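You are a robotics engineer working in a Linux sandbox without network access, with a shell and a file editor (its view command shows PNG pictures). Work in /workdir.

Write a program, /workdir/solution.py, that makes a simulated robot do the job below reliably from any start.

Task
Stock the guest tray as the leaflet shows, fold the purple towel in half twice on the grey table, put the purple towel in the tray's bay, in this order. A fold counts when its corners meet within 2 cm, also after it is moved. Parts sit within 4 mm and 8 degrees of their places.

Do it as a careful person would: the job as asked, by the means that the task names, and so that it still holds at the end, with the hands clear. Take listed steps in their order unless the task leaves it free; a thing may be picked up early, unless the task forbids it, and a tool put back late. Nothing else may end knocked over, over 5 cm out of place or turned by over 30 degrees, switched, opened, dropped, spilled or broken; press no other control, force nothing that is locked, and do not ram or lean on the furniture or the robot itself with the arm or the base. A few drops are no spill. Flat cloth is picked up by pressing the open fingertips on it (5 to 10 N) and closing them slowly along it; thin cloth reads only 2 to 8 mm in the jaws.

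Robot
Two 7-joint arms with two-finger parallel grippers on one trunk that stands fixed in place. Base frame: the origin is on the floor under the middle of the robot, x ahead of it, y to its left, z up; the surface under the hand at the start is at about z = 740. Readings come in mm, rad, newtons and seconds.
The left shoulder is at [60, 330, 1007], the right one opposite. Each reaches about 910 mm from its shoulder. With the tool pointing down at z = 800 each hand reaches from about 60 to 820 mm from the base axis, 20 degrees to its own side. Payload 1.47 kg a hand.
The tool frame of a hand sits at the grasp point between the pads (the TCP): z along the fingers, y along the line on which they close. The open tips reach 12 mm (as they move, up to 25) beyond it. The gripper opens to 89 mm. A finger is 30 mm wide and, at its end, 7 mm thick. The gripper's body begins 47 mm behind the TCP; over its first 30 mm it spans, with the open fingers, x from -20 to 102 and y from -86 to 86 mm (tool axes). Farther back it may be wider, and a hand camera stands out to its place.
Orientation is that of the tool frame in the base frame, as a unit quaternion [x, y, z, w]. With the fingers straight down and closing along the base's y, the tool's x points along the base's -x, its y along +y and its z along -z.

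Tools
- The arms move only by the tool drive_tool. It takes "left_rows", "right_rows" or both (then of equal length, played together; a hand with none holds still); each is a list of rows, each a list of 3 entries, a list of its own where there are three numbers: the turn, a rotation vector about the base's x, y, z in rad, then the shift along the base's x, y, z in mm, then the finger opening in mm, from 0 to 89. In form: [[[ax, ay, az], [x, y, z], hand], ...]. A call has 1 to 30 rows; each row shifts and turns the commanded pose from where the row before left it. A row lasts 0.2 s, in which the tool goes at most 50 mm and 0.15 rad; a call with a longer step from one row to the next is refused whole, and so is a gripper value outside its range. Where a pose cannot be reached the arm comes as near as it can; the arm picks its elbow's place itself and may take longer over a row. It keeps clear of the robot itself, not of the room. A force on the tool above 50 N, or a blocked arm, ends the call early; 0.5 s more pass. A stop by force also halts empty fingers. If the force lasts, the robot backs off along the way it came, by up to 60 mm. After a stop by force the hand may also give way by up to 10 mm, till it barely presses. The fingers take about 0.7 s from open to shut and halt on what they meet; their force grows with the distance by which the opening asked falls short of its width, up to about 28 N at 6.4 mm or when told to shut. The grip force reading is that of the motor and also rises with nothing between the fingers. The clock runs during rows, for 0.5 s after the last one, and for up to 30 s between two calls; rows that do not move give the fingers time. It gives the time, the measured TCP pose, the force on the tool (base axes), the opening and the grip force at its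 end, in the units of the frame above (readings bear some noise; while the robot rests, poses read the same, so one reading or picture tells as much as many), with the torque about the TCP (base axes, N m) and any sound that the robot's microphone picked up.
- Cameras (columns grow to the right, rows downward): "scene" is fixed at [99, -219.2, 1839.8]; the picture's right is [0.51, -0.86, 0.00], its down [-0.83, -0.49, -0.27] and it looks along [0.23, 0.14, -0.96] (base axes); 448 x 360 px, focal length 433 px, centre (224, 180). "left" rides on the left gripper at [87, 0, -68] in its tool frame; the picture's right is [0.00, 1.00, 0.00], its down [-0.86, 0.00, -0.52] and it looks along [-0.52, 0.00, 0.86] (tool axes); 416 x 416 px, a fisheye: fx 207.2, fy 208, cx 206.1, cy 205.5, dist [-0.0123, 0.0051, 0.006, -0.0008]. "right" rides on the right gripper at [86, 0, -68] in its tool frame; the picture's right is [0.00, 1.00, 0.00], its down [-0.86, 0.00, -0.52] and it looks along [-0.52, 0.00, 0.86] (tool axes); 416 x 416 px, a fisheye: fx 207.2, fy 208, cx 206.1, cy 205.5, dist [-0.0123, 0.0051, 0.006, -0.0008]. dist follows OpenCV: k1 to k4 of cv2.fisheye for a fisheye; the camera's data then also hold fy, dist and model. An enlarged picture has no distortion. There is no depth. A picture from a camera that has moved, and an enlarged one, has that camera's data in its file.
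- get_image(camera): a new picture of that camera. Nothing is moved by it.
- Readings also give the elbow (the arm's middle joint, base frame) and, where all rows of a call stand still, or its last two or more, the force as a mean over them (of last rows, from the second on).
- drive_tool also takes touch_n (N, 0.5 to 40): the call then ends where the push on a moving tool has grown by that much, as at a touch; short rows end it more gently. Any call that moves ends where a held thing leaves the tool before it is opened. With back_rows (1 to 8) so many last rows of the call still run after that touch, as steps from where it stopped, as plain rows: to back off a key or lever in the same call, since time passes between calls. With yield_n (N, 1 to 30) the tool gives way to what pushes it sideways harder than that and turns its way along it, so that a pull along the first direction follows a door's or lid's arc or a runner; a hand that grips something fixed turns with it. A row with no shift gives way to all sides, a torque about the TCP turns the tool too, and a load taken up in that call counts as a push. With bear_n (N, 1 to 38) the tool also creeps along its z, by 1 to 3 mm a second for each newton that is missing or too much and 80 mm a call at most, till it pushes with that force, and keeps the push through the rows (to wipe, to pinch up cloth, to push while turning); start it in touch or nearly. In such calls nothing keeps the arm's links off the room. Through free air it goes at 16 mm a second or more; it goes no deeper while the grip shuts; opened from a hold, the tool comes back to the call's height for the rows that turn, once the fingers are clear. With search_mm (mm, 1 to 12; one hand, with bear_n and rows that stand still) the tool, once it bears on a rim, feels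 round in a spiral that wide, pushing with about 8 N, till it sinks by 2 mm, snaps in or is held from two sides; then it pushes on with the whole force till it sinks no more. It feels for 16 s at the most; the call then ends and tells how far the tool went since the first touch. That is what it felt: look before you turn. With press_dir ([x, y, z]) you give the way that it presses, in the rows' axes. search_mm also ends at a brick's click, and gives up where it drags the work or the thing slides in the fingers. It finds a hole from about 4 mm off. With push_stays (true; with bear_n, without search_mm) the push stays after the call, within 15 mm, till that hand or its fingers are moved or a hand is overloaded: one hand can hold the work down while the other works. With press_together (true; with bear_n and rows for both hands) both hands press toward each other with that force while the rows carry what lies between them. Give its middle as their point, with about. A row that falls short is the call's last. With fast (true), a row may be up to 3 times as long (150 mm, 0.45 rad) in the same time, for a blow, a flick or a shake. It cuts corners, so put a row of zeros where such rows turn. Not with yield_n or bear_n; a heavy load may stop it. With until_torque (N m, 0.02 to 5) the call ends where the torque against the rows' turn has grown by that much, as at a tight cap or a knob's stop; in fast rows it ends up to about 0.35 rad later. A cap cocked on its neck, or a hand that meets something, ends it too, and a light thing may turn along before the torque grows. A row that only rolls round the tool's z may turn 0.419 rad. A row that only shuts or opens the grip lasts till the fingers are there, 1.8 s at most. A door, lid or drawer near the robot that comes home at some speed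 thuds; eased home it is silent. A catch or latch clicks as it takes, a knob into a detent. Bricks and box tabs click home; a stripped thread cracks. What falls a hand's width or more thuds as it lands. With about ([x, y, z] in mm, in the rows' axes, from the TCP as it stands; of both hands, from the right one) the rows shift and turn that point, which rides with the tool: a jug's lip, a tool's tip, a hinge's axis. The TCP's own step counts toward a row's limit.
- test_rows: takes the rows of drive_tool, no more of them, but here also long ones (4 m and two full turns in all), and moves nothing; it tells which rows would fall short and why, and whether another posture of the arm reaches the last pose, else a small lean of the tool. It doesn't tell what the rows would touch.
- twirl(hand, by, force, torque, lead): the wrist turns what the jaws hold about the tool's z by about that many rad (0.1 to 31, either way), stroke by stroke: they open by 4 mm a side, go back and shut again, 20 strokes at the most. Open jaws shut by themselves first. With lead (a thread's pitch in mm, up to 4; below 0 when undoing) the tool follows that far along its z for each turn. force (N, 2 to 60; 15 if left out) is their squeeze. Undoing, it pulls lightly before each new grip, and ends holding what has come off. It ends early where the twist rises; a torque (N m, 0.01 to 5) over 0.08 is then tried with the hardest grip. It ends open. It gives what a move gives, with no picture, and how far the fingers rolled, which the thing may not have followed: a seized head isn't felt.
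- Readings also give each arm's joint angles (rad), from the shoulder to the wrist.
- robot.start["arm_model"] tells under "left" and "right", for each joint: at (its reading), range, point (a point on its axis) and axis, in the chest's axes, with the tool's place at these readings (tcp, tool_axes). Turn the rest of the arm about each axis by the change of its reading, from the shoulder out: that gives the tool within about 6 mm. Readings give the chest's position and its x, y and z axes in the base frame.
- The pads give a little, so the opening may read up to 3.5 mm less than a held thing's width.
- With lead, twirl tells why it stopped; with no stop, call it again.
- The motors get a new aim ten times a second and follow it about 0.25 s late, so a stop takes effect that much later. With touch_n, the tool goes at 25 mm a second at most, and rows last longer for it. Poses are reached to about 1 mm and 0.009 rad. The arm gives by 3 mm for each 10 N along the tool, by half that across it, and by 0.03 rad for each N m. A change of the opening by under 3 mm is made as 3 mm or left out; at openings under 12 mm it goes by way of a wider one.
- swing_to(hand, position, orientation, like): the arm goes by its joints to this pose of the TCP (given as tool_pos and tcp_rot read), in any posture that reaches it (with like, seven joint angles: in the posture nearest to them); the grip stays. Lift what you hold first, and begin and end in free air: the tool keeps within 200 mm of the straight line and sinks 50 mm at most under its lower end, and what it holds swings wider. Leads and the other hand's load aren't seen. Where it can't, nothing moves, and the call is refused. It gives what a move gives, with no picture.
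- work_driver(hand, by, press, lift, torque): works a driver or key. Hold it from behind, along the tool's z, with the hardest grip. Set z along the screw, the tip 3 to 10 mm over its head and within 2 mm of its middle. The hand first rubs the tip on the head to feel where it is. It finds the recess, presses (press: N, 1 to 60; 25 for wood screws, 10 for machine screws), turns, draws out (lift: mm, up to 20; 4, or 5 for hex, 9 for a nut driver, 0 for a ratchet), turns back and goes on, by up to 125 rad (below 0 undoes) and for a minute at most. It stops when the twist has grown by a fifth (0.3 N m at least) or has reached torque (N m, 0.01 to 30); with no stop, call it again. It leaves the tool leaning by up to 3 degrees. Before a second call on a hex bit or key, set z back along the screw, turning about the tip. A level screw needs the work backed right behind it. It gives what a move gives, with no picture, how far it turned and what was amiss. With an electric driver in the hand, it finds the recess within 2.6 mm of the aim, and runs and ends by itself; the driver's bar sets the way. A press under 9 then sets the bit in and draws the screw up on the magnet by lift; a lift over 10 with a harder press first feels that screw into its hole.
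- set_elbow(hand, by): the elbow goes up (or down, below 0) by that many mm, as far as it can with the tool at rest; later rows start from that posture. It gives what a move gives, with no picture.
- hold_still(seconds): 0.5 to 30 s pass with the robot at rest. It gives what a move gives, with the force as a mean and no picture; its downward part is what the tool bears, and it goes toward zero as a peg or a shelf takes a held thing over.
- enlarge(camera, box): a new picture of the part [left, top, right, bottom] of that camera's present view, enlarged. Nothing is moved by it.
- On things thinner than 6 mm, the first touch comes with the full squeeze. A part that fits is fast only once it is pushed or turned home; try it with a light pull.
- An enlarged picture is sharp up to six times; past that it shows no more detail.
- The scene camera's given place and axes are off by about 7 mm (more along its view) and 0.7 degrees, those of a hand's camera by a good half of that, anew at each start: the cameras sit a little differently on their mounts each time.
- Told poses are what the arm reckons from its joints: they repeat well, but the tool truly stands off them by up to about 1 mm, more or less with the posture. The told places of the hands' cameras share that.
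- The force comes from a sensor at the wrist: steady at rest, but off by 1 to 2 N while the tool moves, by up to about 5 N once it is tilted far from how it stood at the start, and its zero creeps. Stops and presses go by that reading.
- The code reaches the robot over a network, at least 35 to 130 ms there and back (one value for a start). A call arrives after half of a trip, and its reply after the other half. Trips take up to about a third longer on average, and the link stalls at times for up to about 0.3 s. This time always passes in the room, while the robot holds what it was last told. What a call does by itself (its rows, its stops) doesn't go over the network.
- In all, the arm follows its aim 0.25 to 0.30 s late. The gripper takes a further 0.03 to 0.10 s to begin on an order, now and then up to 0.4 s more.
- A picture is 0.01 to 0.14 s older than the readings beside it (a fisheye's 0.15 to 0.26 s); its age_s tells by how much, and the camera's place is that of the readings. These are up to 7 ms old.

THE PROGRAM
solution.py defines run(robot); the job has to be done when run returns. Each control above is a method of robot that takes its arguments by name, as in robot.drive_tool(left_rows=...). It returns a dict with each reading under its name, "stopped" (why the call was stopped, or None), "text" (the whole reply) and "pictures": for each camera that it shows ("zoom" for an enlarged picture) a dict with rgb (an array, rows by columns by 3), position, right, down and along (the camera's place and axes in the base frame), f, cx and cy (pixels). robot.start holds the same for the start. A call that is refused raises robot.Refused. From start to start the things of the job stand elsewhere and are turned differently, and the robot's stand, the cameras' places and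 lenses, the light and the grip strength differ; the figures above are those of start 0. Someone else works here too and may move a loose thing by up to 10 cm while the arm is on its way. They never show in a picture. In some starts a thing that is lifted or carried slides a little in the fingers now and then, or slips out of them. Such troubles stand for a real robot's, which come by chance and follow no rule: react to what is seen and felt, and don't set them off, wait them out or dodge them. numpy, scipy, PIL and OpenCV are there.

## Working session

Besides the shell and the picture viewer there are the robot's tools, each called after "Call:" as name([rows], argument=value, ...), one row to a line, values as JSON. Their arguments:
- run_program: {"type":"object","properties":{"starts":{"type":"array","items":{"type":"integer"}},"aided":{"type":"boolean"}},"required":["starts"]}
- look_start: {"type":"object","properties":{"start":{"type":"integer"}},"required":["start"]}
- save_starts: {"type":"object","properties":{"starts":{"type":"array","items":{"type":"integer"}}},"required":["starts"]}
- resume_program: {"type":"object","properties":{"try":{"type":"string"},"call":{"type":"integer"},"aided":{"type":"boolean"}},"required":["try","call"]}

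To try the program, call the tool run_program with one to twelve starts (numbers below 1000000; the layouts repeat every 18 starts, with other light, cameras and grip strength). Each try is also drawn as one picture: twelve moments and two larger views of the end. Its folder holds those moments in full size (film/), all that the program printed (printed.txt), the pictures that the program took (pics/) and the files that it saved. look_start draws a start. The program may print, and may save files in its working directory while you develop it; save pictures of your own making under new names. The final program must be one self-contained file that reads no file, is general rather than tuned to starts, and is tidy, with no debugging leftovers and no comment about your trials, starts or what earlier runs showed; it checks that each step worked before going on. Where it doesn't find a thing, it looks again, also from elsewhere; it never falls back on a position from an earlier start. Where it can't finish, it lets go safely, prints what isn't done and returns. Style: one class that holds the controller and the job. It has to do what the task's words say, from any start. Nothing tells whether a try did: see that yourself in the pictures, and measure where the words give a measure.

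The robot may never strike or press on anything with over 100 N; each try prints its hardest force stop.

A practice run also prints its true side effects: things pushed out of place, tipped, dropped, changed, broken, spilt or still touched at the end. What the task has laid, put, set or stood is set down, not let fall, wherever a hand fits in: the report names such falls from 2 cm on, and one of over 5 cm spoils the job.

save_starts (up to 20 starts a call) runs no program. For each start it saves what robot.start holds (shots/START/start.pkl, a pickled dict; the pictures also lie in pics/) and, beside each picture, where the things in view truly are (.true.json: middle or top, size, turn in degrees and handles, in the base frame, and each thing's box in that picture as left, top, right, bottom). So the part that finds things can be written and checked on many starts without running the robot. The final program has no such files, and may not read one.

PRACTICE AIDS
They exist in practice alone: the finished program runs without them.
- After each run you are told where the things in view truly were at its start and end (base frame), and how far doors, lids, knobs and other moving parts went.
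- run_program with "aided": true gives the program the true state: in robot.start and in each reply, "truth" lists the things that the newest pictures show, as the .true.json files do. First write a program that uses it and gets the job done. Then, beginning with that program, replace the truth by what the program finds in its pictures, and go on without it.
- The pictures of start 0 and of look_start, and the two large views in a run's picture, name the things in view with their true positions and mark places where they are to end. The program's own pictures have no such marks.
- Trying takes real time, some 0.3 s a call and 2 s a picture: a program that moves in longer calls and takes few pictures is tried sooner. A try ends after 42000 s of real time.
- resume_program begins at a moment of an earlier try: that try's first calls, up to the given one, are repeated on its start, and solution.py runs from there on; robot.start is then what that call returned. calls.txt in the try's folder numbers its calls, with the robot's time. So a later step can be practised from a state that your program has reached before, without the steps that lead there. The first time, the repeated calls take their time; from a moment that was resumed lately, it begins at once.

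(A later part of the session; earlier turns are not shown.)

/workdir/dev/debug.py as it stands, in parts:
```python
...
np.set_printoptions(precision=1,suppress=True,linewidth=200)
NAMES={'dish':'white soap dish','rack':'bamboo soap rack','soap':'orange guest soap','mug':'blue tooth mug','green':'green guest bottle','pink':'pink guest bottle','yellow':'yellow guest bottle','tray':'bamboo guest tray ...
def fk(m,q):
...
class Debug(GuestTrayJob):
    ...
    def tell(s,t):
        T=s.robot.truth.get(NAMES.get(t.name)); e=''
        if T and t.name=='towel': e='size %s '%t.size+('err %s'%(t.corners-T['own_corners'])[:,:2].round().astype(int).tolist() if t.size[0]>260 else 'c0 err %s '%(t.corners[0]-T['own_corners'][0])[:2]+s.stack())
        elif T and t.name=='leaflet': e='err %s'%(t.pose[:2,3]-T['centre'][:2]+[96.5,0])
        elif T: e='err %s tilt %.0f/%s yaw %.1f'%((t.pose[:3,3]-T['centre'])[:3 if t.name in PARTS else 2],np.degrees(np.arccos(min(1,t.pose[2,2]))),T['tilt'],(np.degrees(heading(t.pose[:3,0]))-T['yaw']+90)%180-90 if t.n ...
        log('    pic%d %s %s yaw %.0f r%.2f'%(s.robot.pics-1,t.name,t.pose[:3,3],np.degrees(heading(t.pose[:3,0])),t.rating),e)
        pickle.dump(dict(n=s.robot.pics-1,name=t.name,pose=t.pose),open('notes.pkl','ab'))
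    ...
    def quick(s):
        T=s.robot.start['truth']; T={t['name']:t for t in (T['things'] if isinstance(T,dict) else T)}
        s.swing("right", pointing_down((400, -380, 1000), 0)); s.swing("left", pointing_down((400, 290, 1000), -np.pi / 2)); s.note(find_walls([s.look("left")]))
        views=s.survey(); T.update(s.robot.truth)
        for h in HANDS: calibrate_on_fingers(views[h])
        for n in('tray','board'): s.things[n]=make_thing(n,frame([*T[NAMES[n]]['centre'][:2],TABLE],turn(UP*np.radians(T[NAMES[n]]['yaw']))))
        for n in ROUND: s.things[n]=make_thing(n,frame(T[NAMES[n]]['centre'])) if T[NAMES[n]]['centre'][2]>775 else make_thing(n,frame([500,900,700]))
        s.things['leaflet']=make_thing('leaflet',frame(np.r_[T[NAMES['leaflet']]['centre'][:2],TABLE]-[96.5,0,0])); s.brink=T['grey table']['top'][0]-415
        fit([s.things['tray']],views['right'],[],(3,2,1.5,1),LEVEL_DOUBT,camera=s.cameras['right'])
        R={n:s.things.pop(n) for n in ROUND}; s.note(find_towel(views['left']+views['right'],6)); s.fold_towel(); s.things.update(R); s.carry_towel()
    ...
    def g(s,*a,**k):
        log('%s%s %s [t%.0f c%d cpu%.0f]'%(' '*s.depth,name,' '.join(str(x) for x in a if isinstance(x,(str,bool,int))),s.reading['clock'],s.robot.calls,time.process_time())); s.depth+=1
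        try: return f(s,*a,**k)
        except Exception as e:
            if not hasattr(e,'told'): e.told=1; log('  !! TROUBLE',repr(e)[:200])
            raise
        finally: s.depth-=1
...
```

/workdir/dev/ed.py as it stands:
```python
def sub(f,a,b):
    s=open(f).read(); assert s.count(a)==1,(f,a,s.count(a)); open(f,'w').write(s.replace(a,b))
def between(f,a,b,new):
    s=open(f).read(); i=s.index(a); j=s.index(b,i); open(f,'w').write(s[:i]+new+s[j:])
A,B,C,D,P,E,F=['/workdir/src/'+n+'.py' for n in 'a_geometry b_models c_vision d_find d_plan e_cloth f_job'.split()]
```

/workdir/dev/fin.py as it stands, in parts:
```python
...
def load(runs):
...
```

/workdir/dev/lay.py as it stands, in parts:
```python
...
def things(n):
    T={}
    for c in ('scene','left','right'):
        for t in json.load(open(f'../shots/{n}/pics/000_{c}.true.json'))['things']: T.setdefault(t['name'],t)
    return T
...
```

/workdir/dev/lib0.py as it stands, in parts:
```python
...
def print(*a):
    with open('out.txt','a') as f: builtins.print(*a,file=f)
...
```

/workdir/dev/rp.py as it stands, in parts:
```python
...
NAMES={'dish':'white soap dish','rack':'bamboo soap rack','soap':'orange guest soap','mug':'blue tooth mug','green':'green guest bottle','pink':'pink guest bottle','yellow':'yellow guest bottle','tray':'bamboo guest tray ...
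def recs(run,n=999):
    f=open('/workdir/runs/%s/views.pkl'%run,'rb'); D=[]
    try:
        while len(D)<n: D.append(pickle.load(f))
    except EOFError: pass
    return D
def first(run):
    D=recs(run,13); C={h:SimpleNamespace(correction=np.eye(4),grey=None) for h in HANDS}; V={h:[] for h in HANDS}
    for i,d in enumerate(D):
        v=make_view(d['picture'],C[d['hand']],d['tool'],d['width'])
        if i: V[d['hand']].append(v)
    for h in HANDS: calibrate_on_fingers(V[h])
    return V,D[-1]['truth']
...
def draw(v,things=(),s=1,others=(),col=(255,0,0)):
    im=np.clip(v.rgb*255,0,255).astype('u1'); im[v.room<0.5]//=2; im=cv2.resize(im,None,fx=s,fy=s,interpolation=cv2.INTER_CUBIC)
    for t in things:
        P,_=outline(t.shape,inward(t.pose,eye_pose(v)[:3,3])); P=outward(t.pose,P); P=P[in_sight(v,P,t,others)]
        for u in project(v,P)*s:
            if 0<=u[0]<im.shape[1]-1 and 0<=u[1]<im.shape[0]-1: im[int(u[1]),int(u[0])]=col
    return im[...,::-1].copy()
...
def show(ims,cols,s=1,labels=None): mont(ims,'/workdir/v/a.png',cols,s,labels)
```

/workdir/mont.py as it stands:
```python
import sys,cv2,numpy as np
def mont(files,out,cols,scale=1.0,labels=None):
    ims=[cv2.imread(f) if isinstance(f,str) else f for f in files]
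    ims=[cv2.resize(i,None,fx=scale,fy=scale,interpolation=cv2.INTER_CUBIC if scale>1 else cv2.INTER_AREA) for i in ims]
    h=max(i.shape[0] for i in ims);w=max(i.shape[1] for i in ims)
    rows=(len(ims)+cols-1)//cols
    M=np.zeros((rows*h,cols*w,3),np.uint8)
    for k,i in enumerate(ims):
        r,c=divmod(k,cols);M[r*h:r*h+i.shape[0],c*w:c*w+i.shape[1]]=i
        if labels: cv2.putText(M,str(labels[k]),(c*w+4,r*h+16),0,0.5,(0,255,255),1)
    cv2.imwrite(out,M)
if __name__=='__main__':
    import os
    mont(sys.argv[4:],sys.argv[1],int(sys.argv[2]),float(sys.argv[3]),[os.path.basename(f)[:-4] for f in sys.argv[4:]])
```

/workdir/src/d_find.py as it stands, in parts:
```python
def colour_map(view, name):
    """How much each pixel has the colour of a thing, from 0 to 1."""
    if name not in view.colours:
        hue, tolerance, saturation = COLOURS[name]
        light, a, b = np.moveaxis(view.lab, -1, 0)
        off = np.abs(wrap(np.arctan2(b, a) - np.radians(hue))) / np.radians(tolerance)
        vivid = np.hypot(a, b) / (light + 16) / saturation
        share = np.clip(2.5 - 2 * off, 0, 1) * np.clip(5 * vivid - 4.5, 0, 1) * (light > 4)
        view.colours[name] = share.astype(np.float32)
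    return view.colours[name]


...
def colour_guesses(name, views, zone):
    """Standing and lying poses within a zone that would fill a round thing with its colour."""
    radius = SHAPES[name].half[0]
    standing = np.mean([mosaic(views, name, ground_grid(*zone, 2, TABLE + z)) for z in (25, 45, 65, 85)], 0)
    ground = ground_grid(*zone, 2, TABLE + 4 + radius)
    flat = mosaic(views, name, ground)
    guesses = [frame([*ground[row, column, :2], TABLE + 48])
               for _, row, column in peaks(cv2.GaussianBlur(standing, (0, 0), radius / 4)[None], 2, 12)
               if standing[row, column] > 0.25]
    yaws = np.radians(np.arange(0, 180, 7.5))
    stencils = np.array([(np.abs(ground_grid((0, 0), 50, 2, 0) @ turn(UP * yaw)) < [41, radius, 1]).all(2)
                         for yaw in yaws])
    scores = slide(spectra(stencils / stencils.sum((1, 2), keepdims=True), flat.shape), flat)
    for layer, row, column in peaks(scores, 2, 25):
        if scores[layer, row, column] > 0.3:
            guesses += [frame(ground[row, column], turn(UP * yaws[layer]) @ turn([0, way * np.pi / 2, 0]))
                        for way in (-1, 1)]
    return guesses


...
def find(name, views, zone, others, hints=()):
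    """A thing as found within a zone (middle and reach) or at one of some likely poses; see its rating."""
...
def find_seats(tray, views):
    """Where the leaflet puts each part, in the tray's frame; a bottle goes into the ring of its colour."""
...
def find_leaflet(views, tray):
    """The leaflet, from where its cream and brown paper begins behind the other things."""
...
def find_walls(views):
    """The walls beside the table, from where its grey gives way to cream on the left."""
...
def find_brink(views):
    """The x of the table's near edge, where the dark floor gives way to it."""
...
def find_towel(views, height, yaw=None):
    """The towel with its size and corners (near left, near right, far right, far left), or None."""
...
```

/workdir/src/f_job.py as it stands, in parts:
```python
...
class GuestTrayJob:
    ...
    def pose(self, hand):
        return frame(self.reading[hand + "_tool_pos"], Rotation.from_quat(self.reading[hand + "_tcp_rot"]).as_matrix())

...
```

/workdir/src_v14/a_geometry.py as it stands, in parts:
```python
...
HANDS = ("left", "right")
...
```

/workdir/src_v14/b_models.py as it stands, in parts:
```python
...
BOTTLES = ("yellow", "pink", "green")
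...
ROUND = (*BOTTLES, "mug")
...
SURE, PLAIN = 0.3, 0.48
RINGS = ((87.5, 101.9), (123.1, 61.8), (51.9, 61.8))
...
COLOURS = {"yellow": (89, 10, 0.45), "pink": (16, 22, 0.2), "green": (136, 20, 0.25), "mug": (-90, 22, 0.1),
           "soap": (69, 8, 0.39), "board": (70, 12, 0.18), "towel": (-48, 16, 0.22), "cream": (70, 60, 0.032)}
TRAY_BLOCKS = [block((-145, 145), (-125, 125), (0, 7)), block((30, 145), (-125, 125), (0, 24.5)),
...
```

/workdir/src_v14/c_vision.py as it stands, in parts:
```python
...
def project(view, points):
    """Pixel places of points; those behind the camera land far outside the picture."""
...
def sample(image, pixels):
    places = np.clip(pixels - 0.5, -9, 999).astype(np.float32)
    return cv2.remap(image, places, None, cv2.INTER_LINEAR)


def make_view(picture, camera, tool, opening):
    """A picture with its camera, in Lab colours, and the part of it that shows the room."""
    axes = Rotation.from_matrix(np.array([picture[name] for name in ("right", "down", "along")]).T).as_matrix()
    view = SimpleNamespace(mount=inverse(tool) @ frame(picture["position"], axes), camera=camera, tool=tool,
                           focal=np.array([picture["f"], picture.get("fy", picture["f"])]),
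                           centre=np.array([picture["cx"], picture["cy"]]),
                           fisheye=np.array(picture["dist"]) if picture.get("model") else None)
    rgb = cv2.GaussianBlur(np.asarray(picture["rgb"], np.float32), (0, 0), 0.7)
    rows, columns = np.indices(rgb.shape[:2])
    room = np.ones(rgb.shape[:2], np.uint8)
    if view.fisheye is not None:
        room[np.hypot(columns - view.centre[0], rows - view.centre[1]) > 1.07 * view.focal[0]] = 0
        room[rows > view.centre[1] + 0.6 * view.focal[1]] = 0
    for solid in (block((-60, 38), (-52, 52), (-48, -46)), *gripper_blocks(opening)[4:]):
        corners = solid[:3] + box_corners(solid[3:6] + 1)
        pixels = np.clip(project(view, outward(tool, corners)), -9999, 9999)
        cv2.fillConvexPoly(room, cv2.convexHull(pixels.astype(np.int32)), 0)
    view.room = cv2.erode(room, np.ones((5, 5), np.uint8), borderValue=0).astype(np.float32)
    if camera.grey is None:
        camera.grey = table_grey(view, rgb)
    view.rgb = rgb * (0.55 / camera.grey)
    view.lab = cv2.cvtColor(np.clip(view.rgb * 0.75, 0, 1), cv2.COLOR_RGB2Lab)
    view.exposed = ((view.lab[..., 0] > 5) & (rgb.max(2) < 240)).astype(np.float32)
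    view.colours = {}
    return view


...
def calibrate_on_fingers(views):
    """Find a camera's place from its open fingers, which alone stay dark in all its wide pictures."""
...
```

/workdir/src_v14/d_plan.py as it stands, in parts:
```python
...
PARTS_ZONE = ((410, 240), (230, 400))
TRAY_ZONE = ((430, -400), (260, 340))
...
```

```bash
cd /workdir && cat > dev/t55.py <<'E'
exec(open('/workdir/dev/rp.py').read())
run='068_start99'
V,T=first(run); t=T[NAMES['pink']]; print(t); c=np.array(t['centre'],float)
for v in V['left']:
    px=project(v,c+np.array([[0,d,0] for d in(-25,-12,0,12)])[None]); L=sample(v.lab,px)[0]
    print(sample(v.room,px)[0],'L',L[:,0].round(),'hue',np.degrees(np.arctan2(L[:,2],L[:,1])).round(),'sat',(np.hypot(L[:,1],L[:,2])/(L[:,0]+16)).round(2),sample(colour_map(v,'pink'),px)[0],v.camera.grey)
print(colour_guesses('pink',V['left'],PARTS_ZONE))
show([draw(v) for v in V['left']]+[np.dstack([(colour_map(v,'pink')*255).astype('u1')]*3) for v in V['left']],6,0.6)
E
python3 dev/t55.py
```

```text
{'name': 'pink guest bottle', 'centre': [526.0, 362.0, 754.0], 'size': [28.0, 28.0, 82.0], 'yaw': -90.0, 'tilt': 90, 'foot_top_z': [735.0, 773.0]}
[1. 1. 1. 1.] L [37. 36. 44. 43.] hue [163.   5.  97. -27.] sat [0.01 0.18 0.   0.04] [0.   0.13 0.   0.  ] [254.23 254.01 254.13]
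[1. 1. 1. 1.] L [41. 43. 44. 29.] hue [145. -28. -29.  15.] sat [0.02 0.04 0.   0.25] [0. 0. 0. 1.] [254.23 254.01 254.13]
[1. 1. 1. 1.] L [33. 33. 44. 41.] hue [-171.    7.  -27.  -16.] sat [0.01 0.24 0.02 0.09] [0.   0.97 0.   0.  ] [254.23 254.01 254.13]
[0. 0. 0. 0.] L [16. 26. 20.  0.] hue [ 5. 11.  4. 21.] sat [0.03 0.25 0.11 0.  ] [0. 1. 0. 0.] [254.23 254.01 254.13]
[1. 0. 0. 0.] L [32. 38. 44.  0.] hue [175.   1. -33.   0.] sat [0.02 0.17 0.01 0.  ] [0. 0. 0. 0.] [254.23 254.01 254.13]
[1. 1. 1. 1.] L [41. 44. 43. 26.] hue [173. -24. -27.  15.] sat [0.01 0.02 0.04 0.26] [0. 0. 0. 1.] [254.23 254.01 254.13]
[]
```

View /workdir/v/a.png

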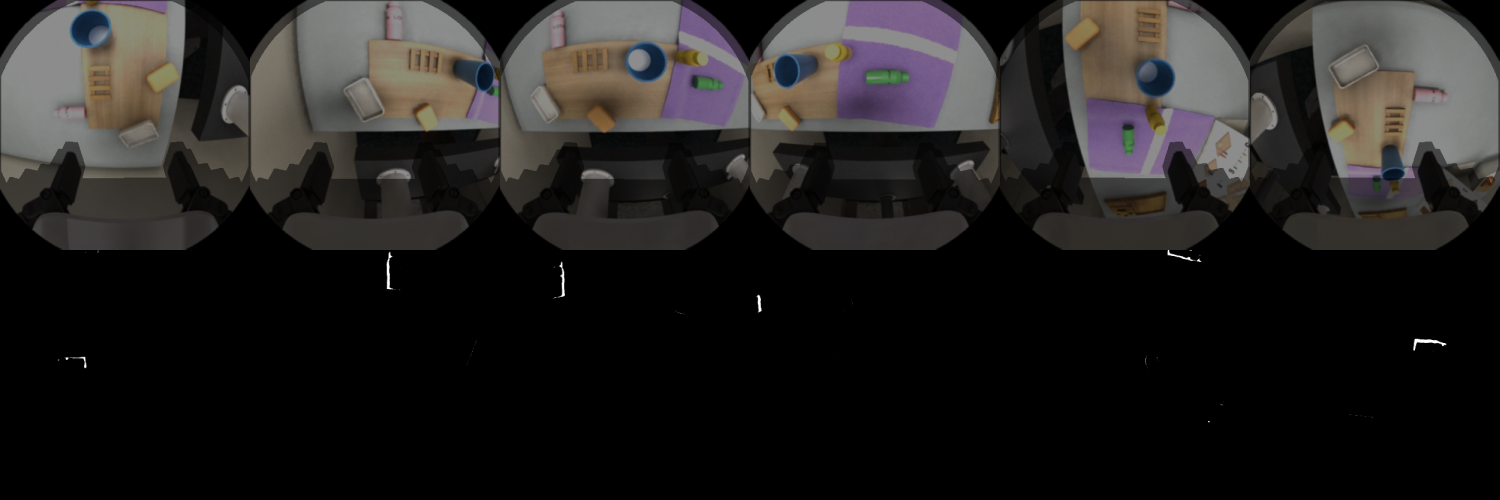

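```bash
cd /workdir && ls shots | sort -n | tr '\n' ' '; cat > dev/t56.py <<'E'
exec(open('/workdir/dev/rp.py').read())
out=[]
for d in sorted(glob.glob('/workdir/runs/06[4678]_start*')):
    run=os.path.basename(d); D=recs(run,13); g={x['hand']:x['grey'] for x in D}
    clip={h:np.mean([(np.asarray(x['picture']['rgb'])[:300].min(2)>248).mean() for x in D if x['hand']==h]) for h in HANDS}
    out.append((g['left'].mean(),run,g['left'].round(),g['right'].round(),round(clip['left'],3),round(clip['right'],3)))
for o in sorted(out,key=lambda o:o[0]): print(*o[1:])
E
python3 dev/t56.py
```

```text
0 1 2 3 4 5 6 7 8 9 10 11 12 13 14 15 16 17 35 53 71 89 107 125 143 161 179 197 068_start88 [148. 145. 140.] [168. 171. 170.] 0.0 0.0
068_start86 [157. 151. 142.] [184. 171. 163.] 0.0 0.0
064_start69 [150. 152. 150.] [157. 146. 140.] 0.0 0.0
066_start69 [150. 152. 150.] [156. 146. 139.] 0.0 0.0
066_start45 [148. 154. 151.] [141. 146. 146.] 0.0 0.0
066_start61 [146. 155. 157.] [130. 136. 135.] 0.0 0.0
064_start61 [146. 155. 157.] [130. 136. 135.] 0.0 0.0
068_start87 [167. 162. 147.] [179. 173. 159.] 0.0 0.0
064_start62 [168. 160. 148.] [171. 173. 164.] 0.0 0.0
066_start62 [168. 160. 148.] [171. 173. 163.] 0.0 0.0
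067_start80 [162. 162. 155.] [167. 171. 165.] 0.0 0.0
067_start81 [168. 165. 151.] [150. 146. 134.] 0.0 0.0
064_start55 [167. 168. 160.] [177. 177. 172.] 0.0 0.0
064_start59 [175. 170. 161.] [167. 166. 164.] 0.004 0.0
068_start85 [167. 171. 171.] [170. 175. 175.] 0.002 0.0
064_start60 [177. 178. 165.] [181. 182. 170.] 0.0 0.002
066_start60 [177. 178. 165.] [181. 182. 170.] 0.0 0.002
067_start74 [175. 174. 171.] [217. 203. 191.] 0.003 0.001
066_start233 [175. 175. 172.] [174. 180. 179.] 0.001 0.0
064_start233 [175. 175. 172.] [174. 180. 179.] 0.001 0.0
068_start94 [169. 175. 180.] [165. 172. 178.] 0.0 0.025
067_start82 [177. 181. 171.] [171. 170. 160.] 0.0 0.0
067_start75 [182. 181. 171.] [154. 149. 139.] 0.001 0.0
067_start76 [187. 183. 172.] [189. 187. 180.] 0.002 0.0
068_start100 [177. 183. 185.] [165. 169. 173.] 0.004 0.018
066_start67 [182. 185. 179.] [188. 189. 186.] 0.0 0.001
064_start67 [182. 185. 179.] [188. 189. 186.] 0.0 0.001
067_start83 [185. 185. 178.] [176. 178. 176.] 0.001 0.001
067_start72 [190. 187. 171.] [190. 193. 184.] 0.001 0.003
068_start93 [184. 189. 183.] [147. 164. 166.] 0.004 0.0
067_start78 [209. 190. 164.] [203. 197. 183.] 0.0 0.005
066_start46 [195. 191. 179.] [200. 201. 195.] 0.0 0.015
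066_start52 [200. 194. 175.] [216. 207. 191.] 0.0 0.003
064_start54 [194. 193. 183.] [164. 166. 163.] 0.002 0.0
068_start96 [191. 192. 189.] [200. 194. 191.] 0.007 0.001
066_start65 [204. 197. 179.] [188. 187. 176.] 0.002 0.001
064_start65 [204. 197. 179.] [188. 187. 176.] 0.002 0.001
067_start77 [196. 198. 190.] [179. 184. 178.] 0.0 0.001
067_start79 [196. 200. 190.] [146. 145. 139.] 0.014 0.0
067_start73 [206. 206. 191.] [176. 172. 157.] 0.006 0.012
066_start58 [214. 202. 188.] [205. 203. 195.] 0.002 0.002
064_start58 [214. 202. 188.] [206. 204. 196.] 0.002 0.003
068_start84 [207. 206. 194.] [159. 152. 146.] 0.008 0.0
068_start251 [206. 206. 196.] [174. 172. 166.] 0.005 0.0
068_start90 [206. 210. 207.] [171. 171. 175.] 0.002 0.0
066_start56 [218. 218. 213.] [207. 203. 200.] 0.01 0.018
064_start56 [218. 218. 213.] [207. 204. 200.] 0.01 0.017
068_start99 [254. 254. 254.] [191. 190. 188.] 0.088 0.01
```

Call:
save_starts(starts=[99,300,301,302,303,304,305,306,307,308,309,310,311,312,313,314,315,316,317,318])

```text
shots/99: start.pkl, pics/000_scene.true.json, pics/000_right.true.json, pics/000_left.true.json
shots/300: start.pkl, pics/000_scene.true.json, pics/000_right.true.json, pics/000_left.true.json
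shots/301: start.pkl, pics/000_scene.true.json, pics/000_right.true.json, pics/000_left.true.json
shots/302: start.pkl, pics/000_scene.true.json, pics/000_right.true.json, pics/000_left.true.json
shots/303: start.pkl, pics/000_scene.true.json, pics/000_right.true.json, pics/000_left.true.json
shots/304: start.pkl, pics/000_scene.true.json, pics/000_right.true.json, pics/000_left.true.json
shots/305: start.pkl, pics/000_scene.true.json, pics/000_right.true.json, pics/000_left.true.json
shots/306: start.pkl, pics/000_scene.true.json, pics/000_right.true.json, pics/000_left.true.json
shots/307: start.pkl, pics/000_scene.true.json, pics/000_right.true.json, pics/000_left.true.json
shots/308: start.pkl, pics/000_scene.true.json, pics/000_right.true.json, pics/000_left.true.json
shots/309: start.pkl, pics/000_scene.true.json, pics/000_right.true.json, pics/000_left.true.json
shots/310: start.pkl, pics/000_scene.true.json, pics/000_right.true.json, pics/000_left.true.json
shots/311: start.pkl, pics/000_scene.true.json, pics/000_right.true.json, pics/000_left.true.json
shots/312: start.pkl, pics/000_scene.true.json, pics/000_right.true.json, pics/000_left.true.json
shots/313: start.pkl, pics/000_scene.true.json, pics/000_right.true.json, pics/000_left.true.json
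shots/314: start.pkl, pics/000_scene.true.json, pics/000_right.true.json, pics/000_left.true.json
shots/315: start.pkl, pics/000_scene.true.json, pics/000_right.true.json, pics/000_left.true.json
shots/316: start.pkl, pics/000_scene.true.json, pics/000_right.true.json, pics/000_left.true.json
shots/317: start.pkl, pics/000_scene.true.json, pics/000_right.true.json, pics/000_left.true.json
shots/318: start.pkl, pics/000_scene.true.json, pics/000_right.true.json, pics/000_left.true.json
```

```bash
cd /workdir && cat > dev/t57.py <<'E'
exec(open('/workdir/dev/rp.py').read())
run='068_start99'
V,T=first(run); things={}
ev=V['left']+V['right']
for name in ("tray", *ROUND, "soap", "dish", "rack", "board"):
    hand,zone=("right",TRAY_ZONE) if name=="tray" else ("left",PARTS_ZONE)
    oth=[t for t in things.values() if t.rating>SURE]
    f=find(name,V[hand],zone,oth); things[name]=f; print(name,'%.2f sup %.2f'%(f.rating,f.support),f.pose[:3,3]-T[NAMES[name]]['centre'])
D=recs(run,13)
show([np.asarray(d['picture']['rgb'])[...,::-1].copy() for d in D[1:] if d['hand']=='left'],3,1.1)
E
python3 dev/t57.py
```

```text
tray 0.55 sup 0.55 [  0.82  -1.17 -12.  ]
yellow 0.63 sup 0.63 [ 0.77 -0.43  0.19]
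pink 0.00 sup 0.05 [-111.78 -121.33  -15.24]
green 0.74 sup 0.74 [0.07 0.53 0.57]
mug 0.66 sup 0.66 [ 1.45 -0.66  0.15]
soap 0.56 sup 0.56 [ 0.58 -0.69  0.53]
dish 0.53 sup 0.53 [ 0.09  0.61 -2.1 ]
rack 0.55 sup 0.55 [ 0.47 -0.36  1.47]
board 0.54 sup 0.54 [ 0.5 -1.2 -4. ]
```

View /workdir/v/a.png

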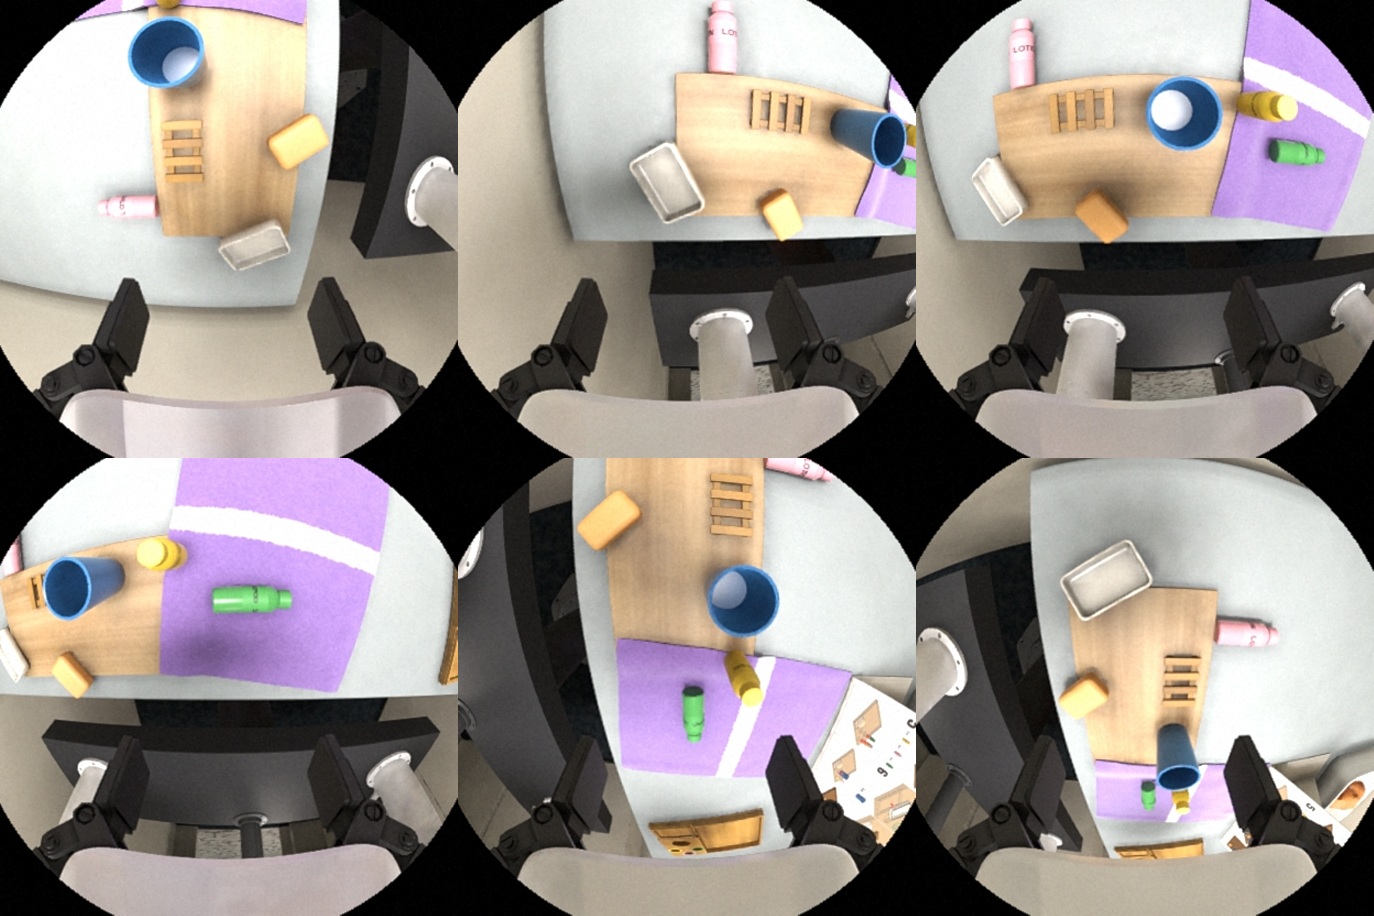

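```bash
cd /workdir && python3 - <<'E'
exec(open('/workdir/dev/rp.py').read())
R=[]
for d in glob.glob('/workdir/shots/*'):
    s=pickle.load(open(d+'/start.pkl','rb'))['pictures']
    R.append([int(d.split('/')[-1])]+[np.median(np.asarray(s[h]['rgb'])[385:410,150:260]) for h in HANDS]+[np.percentile(np.asarray(s[h]['rgb'])[:260].mean(2),90) for h in HANDS])
for r in sorted(R,key=lambda r:max(r[3:])): print(r[0],np.array(r[1:]).round(),end=' | ')
print()
for run in('068_start99','068_start84','067_start78','068_start88','068_start93','064_start61'):
    V,T=first(run); out=[]
    for v in V['left']:
        m=(colour_map(v,'pink')>0.9)&(v.room>0.5)&(v.exposed>0.5); m=cv2.erode(m.astype('u1'),np.ones((3,3)))>0; out.append(v.rgb[m])
    c=np.concatenate(out); print(run,len(c),np.percentile(c[:,2]/c[:,1],[5,50,95]),np.percentile(c[:,0]/c[:,1],[5,50,95]))
V,T=first('068_start99'); D=[d for d in recs('068_start99',13)[1:] if d['hand']=='left']
for v,d in list(zip(V['left'],D))[:3]:
    px=project(v,np.array([526,362,768.])+np.array([[0,k,-abs(k)/3] for k in(-10,-5,0,5,10)])[None]); print(sample(np.asarray(d['picture']['rgb']),px)[0].tolist())
E
```

```text
310 [104.  86. 160. 155.] | 308 [ 85.  82. 163. 158.] | 197 [ 87.  88. 152. 163.] | 15 [130.  90. 157. 164.] | 311 [111.  81. 165. 155.] | 179 [ 88.  91. 162. 166.] | 303 [ 91.  84. 161. 170.] | 12 [ 86.  81. 170. 162.] | 300 [ 85.  93. 168. 170.] | 314 [115.  79. 170. 164.] | 71 [ 75.  96. 151. 171.] | 6 [ 77.  76. 159. 171.] | 312 [114.  89. 162. 173.] | 107 [ 97.  97. 178. 174.] | 316 [ 96.  93. 181. 178.] | 11 [ 84.  92. 181. 167.] | 1 [100.  72. 182. 166.] | 2 [ 99. 100. 177. 187.] | 53 [ 81. 103. 174. 187.] | 17 [110.  88. 188. 168.] | 35 [ 86.  90. 190. 184.] | 161 [ 89.  95. 188. 190.] | 309 [ 86.  89. 156. 190.] |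 7 [ 99.  95. 175. 191.] | 5 [117.  91. 186. 192.] | 3 [110.  95. 193. 189.] | 14 [116.  97. 200. 191.] | 315 [ 99.  94. 169. 202.] | 317 [111. 107. 195. 203.] | 318 [111. 109. 185. 203.] | 302 [126.  93. 203. 188.] | 8 [113.  90. 203. 178.] | 313 [ 99. 104. 189. 204.] | 0 [120. 117. 205. 200.] | 306 [ 85.  99. 166. 206.] | 301 [112. 100. 189. 207.] | 16 [123. 104. 207. 205.] | 305 [ 96.  99. 180. 207.] | 125 [124. 111. 208. 184.] | 13 [113. 111. 164. 210.] | 10 [ 85. 113. 169. 221.] | 304 [115. 108. 221. 190.] | 143 [106. 114. 188. 223.] | 4 [ 99. 108. 203. 230.] | 89 [113. 114. 210. 231.] | 9 [ 89. 114. 209. 234.] | 307 [105. 113. 177. 243.] | 99 [144. 107. 254. 229.] | 
068_start99 52 [0.97 1.03 1.04] [1.42 1.45 1.51]
068_start84 2106 [0.96 1.05 1.13] [1.44 1.58 1.65]
067_start78 1558 [0.91 0.98 1.05] [1.48 1.62 1.7 ]
068_start88 3172 [0.92 1.02 1.07] [1.47 1.62 1.74]
068_start93 3605 [0.93 1.04 1.1 ] [1.44 1.61 1.72]
064_start61 3945 [0.94 1.05 1.09] [1.4  1.58 1.7 ]
[[255, 247, 252], [255, 255, 255], [246, 238, 240], [255, 253, 255], [249, 227, 232]]
[[252, 209, 220], [241, 210, 219], [192, 167, 171], [255, 245, 253], [218, 163, 171]]
[[239, 204, 214], [217, 188, 194], [203, 168, 176], [255, 226, 237], [213, 191, 194]]
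```

```bash
cd /workdir && cat > dev/t58.py <<'E'
exec(open('/workdir/dev/rp.py').read())
WALL={6:468,1:516,0:614,5:614,7:614,8:614,3:662,13:662,15:662}
level=float(sys.argv[2]); runs=sys.argv[3:] or ['067_start%d'%n for n in range(72,84)]+['068_start%d'%n for n in(84,85,86,87,88,251)]
for run in runs[int(sys.argv[1])::2]:
    D=recs(run,13); C={h:SimpleNamespace(correction=np.eye(4),grey=None) for h in HANDS}; V={h:[] for h in HANDS}; T=D[-1]['truth']; rng=np.random.default_rng(0)
    for i,d in enumerate(D):
        p=dict(d['picture'])
        if level:
            g=level/d['grey'].mean(); x=np.asarray(p['rgb'])*g
            p['rgb']=np.clip(x+rng.normal(0,2.5*(g<1),x.shape),0,255).astype('u1')
        v=make_view(p,C[d['hand']],d['tool'],d['width'])
        if i: V[d['hand']].append(v)
    for h in HANDS: calibrate_on_fingers(V[h])
    ev=V['left']+V['right']; things={}; out=run[4:]; w=find_walls(V['left']).pose[1,3]-WALL.get(int(run.split('start')[1])%18,565)
    for name in ("tray", *ROUND, "soap", "dish", "rack", "board"):
        hand,zone=("right",TRAY_ZONE) if name=="tray" else ("left",PARTS_ZONE)
        f=find(name,V[hand],zone,list(things.values())); things[name]=f; e=np.linalg.norm((f.pose[:3,3]-T[NAMES[name]]['centre'])[:2])
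        out+=' %s %.2f%s'%(name[:2],f.rating,'!!%d'%e if e>4.5 else '')
        if name=='tray': things['leaflet']=find_leaflet(ev,f)
    tw=find_towel(ev,6); S=find_seats(things['tray'],V['right'])
    print(out,'| wall %d brink %d leaf %d towel %s cam %s'%(w,find_brink(ev)-T['grey table']['top'][0]+415,things['leaflet'].pose[0,3]-T['guest tray leaflet']['centre'][0]+96.5,np.abs(tw.corners-T['purple towel']['own_corners'])[:,:2].max().round() if tw else None,[int(C[h].correction[0,3]!=0) for h in HANDS]),[RINGS.index(tuple(S[n][:2,3])) for n in BOTTLES],flush=True)
E
python3 - <<'E'
exec(open('/workdir/dev/ed.py').read())
sub(B,'''"cream": (70, 60, 0.032)}''','''"cream": (70, 60, 0.032),
           "pale pink": (0, 22, 0.06)}''')
sub(C,'''    view.colours = {}
''','''    view.bright = (view.lab[..., 0] > 34) & (rgb[..., 1] < 248)
    view.colours = {}
''')
sub(C,'''        view.colours[name] = share.astype(np.float32)
''','''        if name == "pink":
            share = np.maximum(share, colour_map(view, "pale pink") * view.bright)
        view.colours[name] = share.astype(np.float32)
''')
sub(D,'if standing[row, column] > 0.25]','if standing[row, column] > 0.1]')
sub(D,'if scores[layer, row, column] > 0.3:','if scores[layer, row, column] > 0.1:')
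E
python3 dev/t58.py 0 0 068_start99; for L in 0 270; do (python3 dev/t58.py 0 $L > /tmp/o0 & python3 dev/t58.py 1 $L > /tmp/o1; wait); echo level $L; sort /tmp/o0 /tmp/o1; done
```

```text
start99 tr 0.55 ye 0.63 pi 0.00!!164 gr 0.74 mu 0.66 so 0.56 di 0.53 ra 0.55 bo 0.54 | wall -1 brink -4 leaf 0 towel 6.0 cam [1, 1] [1, 0, 2]
level 0
start251 tr 0.73 ye 0.65 pi 0.43 gr 0.58 mu 0.66 so 0.48 di 0.54 ra 0.56 bo 0.66 | wall -1 brink -6 leaf 4 towel 4.0 cam [1, 1] [1, 0, 2]
start72 tr 0.72 ye 0.53 pi 0.58 gr 0.57 mu 0.53 so 0.42 di 0.48 ra 0.43 bo 0.44 | wall 2 brink -6 leaf 0 towel 8.0 cam [1, 1] [1, 0, 2]
start73 tr 0.46 ye 0.54 pi 0.48 gr 0.62 mu 0.51 so 0.49 di 0.47 ra 0.42 bo 0.58 | wall -4 brink -4 leaf 0 towel 4.0 cam [1, 1] [1, 0, 2]
start74 tr 0.63 ye 0.79 pi 0.75 gr 0.73 mu 0.60 so 0.58 di 0.52 ra 0.55 bo 0.71 | wall 3 brink -6 leaf 0 towel 2.0 cam [1, 1] [1, 0, 2]
start75 tr 0.56 ye 0.54 pi 0.57 gr 0.72 mu 0.58 so 0.50 di 0.69 ra 0.53 bo 0.62 | wall 2 brink -4 leaf 6 towel 8.0 cam [1, 1] [1, 0, 2]
start76 tr 0.52 ye 0.54 pi 0.45 gr 0.55 mu 0.48 so 0.45 di 0.54 ra 0.49 bo 0.42 | wall -1 brink -4 leaf -1 towel 7.0 cam [1, 1] [1, 0, 2]
start77 tr 0.52 ye 0.65 pi 0.48 gr 0.63 mu 0.63 so 0.59 di 0.50 ra 0.48 bo 0.64 | wall 2 brink -4 leaf 8 towel 12.0 cam [1, 1] [1, 0, 2]
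start78 tr 0.68 ye 0.69!!5 pi 0.70 gr 0.69 mu 0.57 so 0.56 di 0.61 ra 0.52 bo 0.72 | wall -4 brink -6 leaf -7 towel 5.0 cam [1, 1] [1, 0, 2]
start79 tr 0.68 ye 0.54 pi 0.47 gr 0.62 mu 0.57 so 0.40 di 0.47 ra 0.46 bo 0.43 | wall 2 brink -6 leaf -5 towel 7.0 cam [1, 1] [1, 0, 2]
start80 tr 0.65 ye 0.56 pi 0.62 gr 0.50 mu 0.63 so 0.63 di 0.53 ra 0.55 bo 0.62 | wall 2 brink -4 leaf 12 towel 11.0 cam [1, 1] [1, 0, 2]
start81 tr 0.58 ye 0.62 pi 0.53 gr 0.63 mu 0.54 so 0.52 di 0.57 ra 0.49 bo 0.54 | wall -1 brink -4 leaf -3 towel 7.0 cam [1, 1] [1, 0, 2]
start82 tr 0.43 ye 0.62 pi 0.64 gr 0.59 mu 0.54 so 0.57 di 0.48 ra 0.50 bo 0.63 | wall 3 brink -2 leaf 9 towel 7.0 cam [1, 1] [1, 0, 2]
start83 tr 0.49 ye 0.75 pi 0.63 gr 0.58 mu 0.61 so 0.56 di 0.49 ra 0.54 bo 0.71 | wall -1 brink -4 leaf 10 towel 12.0 cam [1, 1] [1, 0, 2]
start84 tr 0.59 ye 0.63 pi 0.48 gr 0.55 mu 0.49 so 0.46 di 0.43 ra 0.37 bo 0.52 | wall -1 brink -2 leaf 6 towel 6.0 cam [1, 1] [1, 0, 2]
start85 tr 0.64 ye 0.49 pi 0.47 gr 0.55!!5 mu 0.48 so 0.60 di 0.51 ra 0.44 bo 0.54 | wall 6 brink -4 leaf 10 towel 8.0 cam [1, 1] [1, 0, 2]
start86 tr 0.62 ye 0.56 pi 0.56 gr 0.62 mu 0.57 so 0.52 di 0.46 ra 0.50 bo 0.59 | wall -1 brink -2 leaf 9 towel 6.0 cam [1, 1] [1, 0, 2]
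start87 tr 0.56 ye 0.60 pi 0.68 gr 0.67 mu 0.62 so 0.56 di 0.51!!4 ra 0.54 bo 0.66 | wall 2 brink -4 leaf 10 towel 7.0 cam [1, 1] [1, 0, 2]
start88 tr 0.55 ye 0.77 pi 0.69 gr 0.78 mu 0.65 so 0.62 di 0.58 ra 0.57 bo 0.65 | wall -1 brink -4 leaf 6 towel 9.0 cam [1, 1] [1, 0, 2]
level 270
start251 tr 0.67 ye 0.61 pi 0.41 gr 0.57 mu 0.65 so 0.42 di 0.50 ra 0.56 bo 0.64 | wall -165 brink -6 leaf -27 towel 4.0 cam [1, 1] [1, 0, 2]
start72 tr 0.70 ye 0.47 pi 0.52 gr 0.54 mu 0.52 so 0.39 di 0.46 ra 0.44 bo 0.42 | wall -214 brink -6 leaf 0 towel 10.0 cam [1, 1] [1, 0, 2]
start73 tr 0.41 ye 0.06!!10 pi 0.48 gr 0.61 mu 0.49 so 0.48 di 0.40 ra 0.40 bo 0.51 | wall -116 brink -4 leaf 56 towel 68.0 cam [1, 1] [1, 0, 2]
start74 tr 0.64 ye 0.70 pi 0.72 gr 0.72 mu 0.56 so 0.56 di 0.43 ra 0.54 bo 0.70 | wall -1 brink -6 leaf -27 towel 4.0 cam [1, 1] [1, 0, 2]
start75 tr 0.53 ye 0.47 pi 0.56 gr 0.72 mu 0.58 so 0.32!!102 di 0.61 ra 0.51 bo 0.60 | wall -262 brink -4 leaf -93 towel 7.0 cam [1, 1] [1, 0, 2]
start76 tr 0.52 ye 0.52 pi 0.44 gr 0.56 mu 0.49 so 0.44 di 0.43 ra 0.49 bo 0.41 | wall -165 brink -4 leaf -9 towel 8.0 cam [1, 1] [1, 0, 2]
start77 tr 0.51 ye 0.64 pi 0.12!!34 gr 0.63 mu 0.65 so 0.59 di 0.50 ra 0.48 bo 0.63 | wall -214 brink -4 leaf 56 towel 11.0 cam [1, 1] [1, 0, 2]
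start78 tr 0.66 ye 0.00!!298 pi 0.67 gr 0.67 mu 0.53 so 0.30!!130 di 0.39!!356 ra 0.52 bo 0.14!!390 | wall -68 brink -6 leaf -143 towel 14.0 cam [1, 1] [1, 0, 2]
start79 tr 0.66 ye 0.00!!151 pi 0.44 gr 0.63 mu 0.56 so 0.42 di 0.38 ra 0.46 bo 0.43 | wall -130 brink -6 leaf -41 towel 30.0 cam [1, 1] [1, 0, 2]
start80 tr 0.61 ye 0.51 pi 0.61 gr 0.50 mu 0.62 so 0.63 di 0.52 ra 0.54 bo 0.62 | wall -214 brink -4 leaf 8 towel 10.0 cam [1, 1] [1, 0, 2]
start81 tr 0.57 ye 0.55 pi 0.00!!178 gr 0.62 mu 0.53 so 0.52 di 0.55 ra 0.50 bo 0.50 | wall -165 brink -4 leaf -31 towel 9.0 cam [1, 1] [1, 0, 2]
start82 tr 0.42 ye 0.33 pi 0.62 gr 0.59 mu 0.55 so 0.54 di 0.47 ra 0.51 bo 0.62 | wall -165 brink -2 leaf -14 towel 8.0 cam [1, 1] [1, 0, 2]
start83 tr 0.49 ye 0.73 pi 0.60 gr 0.59 mu 0.61 so 0.51 di 0.42 ra 0.54 bo 0.65 | wall -165 brink -4 leaf 54 towel 12.0 cam [1, 1] [1, 0, 2]
start84 tr 0.59 ye 0.64 pi 0.45 gr 0.56 mu 0.48 so 0.43 di 0.43 ra 0.38 bo 0.49 | wall -165 brink -4 leaf -45 towel 6.0 cam [1, 1] [1, 0, 2]
start85 tr 0.62 ye 0.46 pi 0.46 gr 0.55!!5 mu 0.48 so 0.62 di 0.40 ra 0.43 bo 0.48 | wall 6 brink -6 leaf 46 towel 8.0 cam [1, 1] [1, 0, 2]
start86 tr 0.62 ye 0.00!!281 pi 0.52 gr 0.59 mu 0.56 so 0.51 di 0.47 ra 0.49 bo 0.52 | wall -117 brink -2 leaf -46 towel 8.0 cam [1, 1] [1, 0, 2]
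start87 tr 0.55 ye 0.12!!334 pi 0.66 gr 0.68 mu 0.61 so 0.32!!146 di 0.50 ra 0.54 bo 0.58 | wall -262 brink -4 leaf -69 towel 6.0 cam [1, 1] [1, 0, 2]
start88 tr 0.54 ye 0.65 pi 0.64 gr 0.75 mu 0.65 so 0.59 di 0.45 ra 0.55 bo 0.56 | wall -29 brink -4 leaf 42 towel 25.0 cam [1, 1] [1, 0, 2]Traceback (most recent call last):
  File "<stdin>", line 8, in <module>
  File "<string>", line 2, in sub
AssertionError: ('/workdir/src/c_vision.py', '        view.colours[name] = share.astype(np.float32)\n', 0)
```

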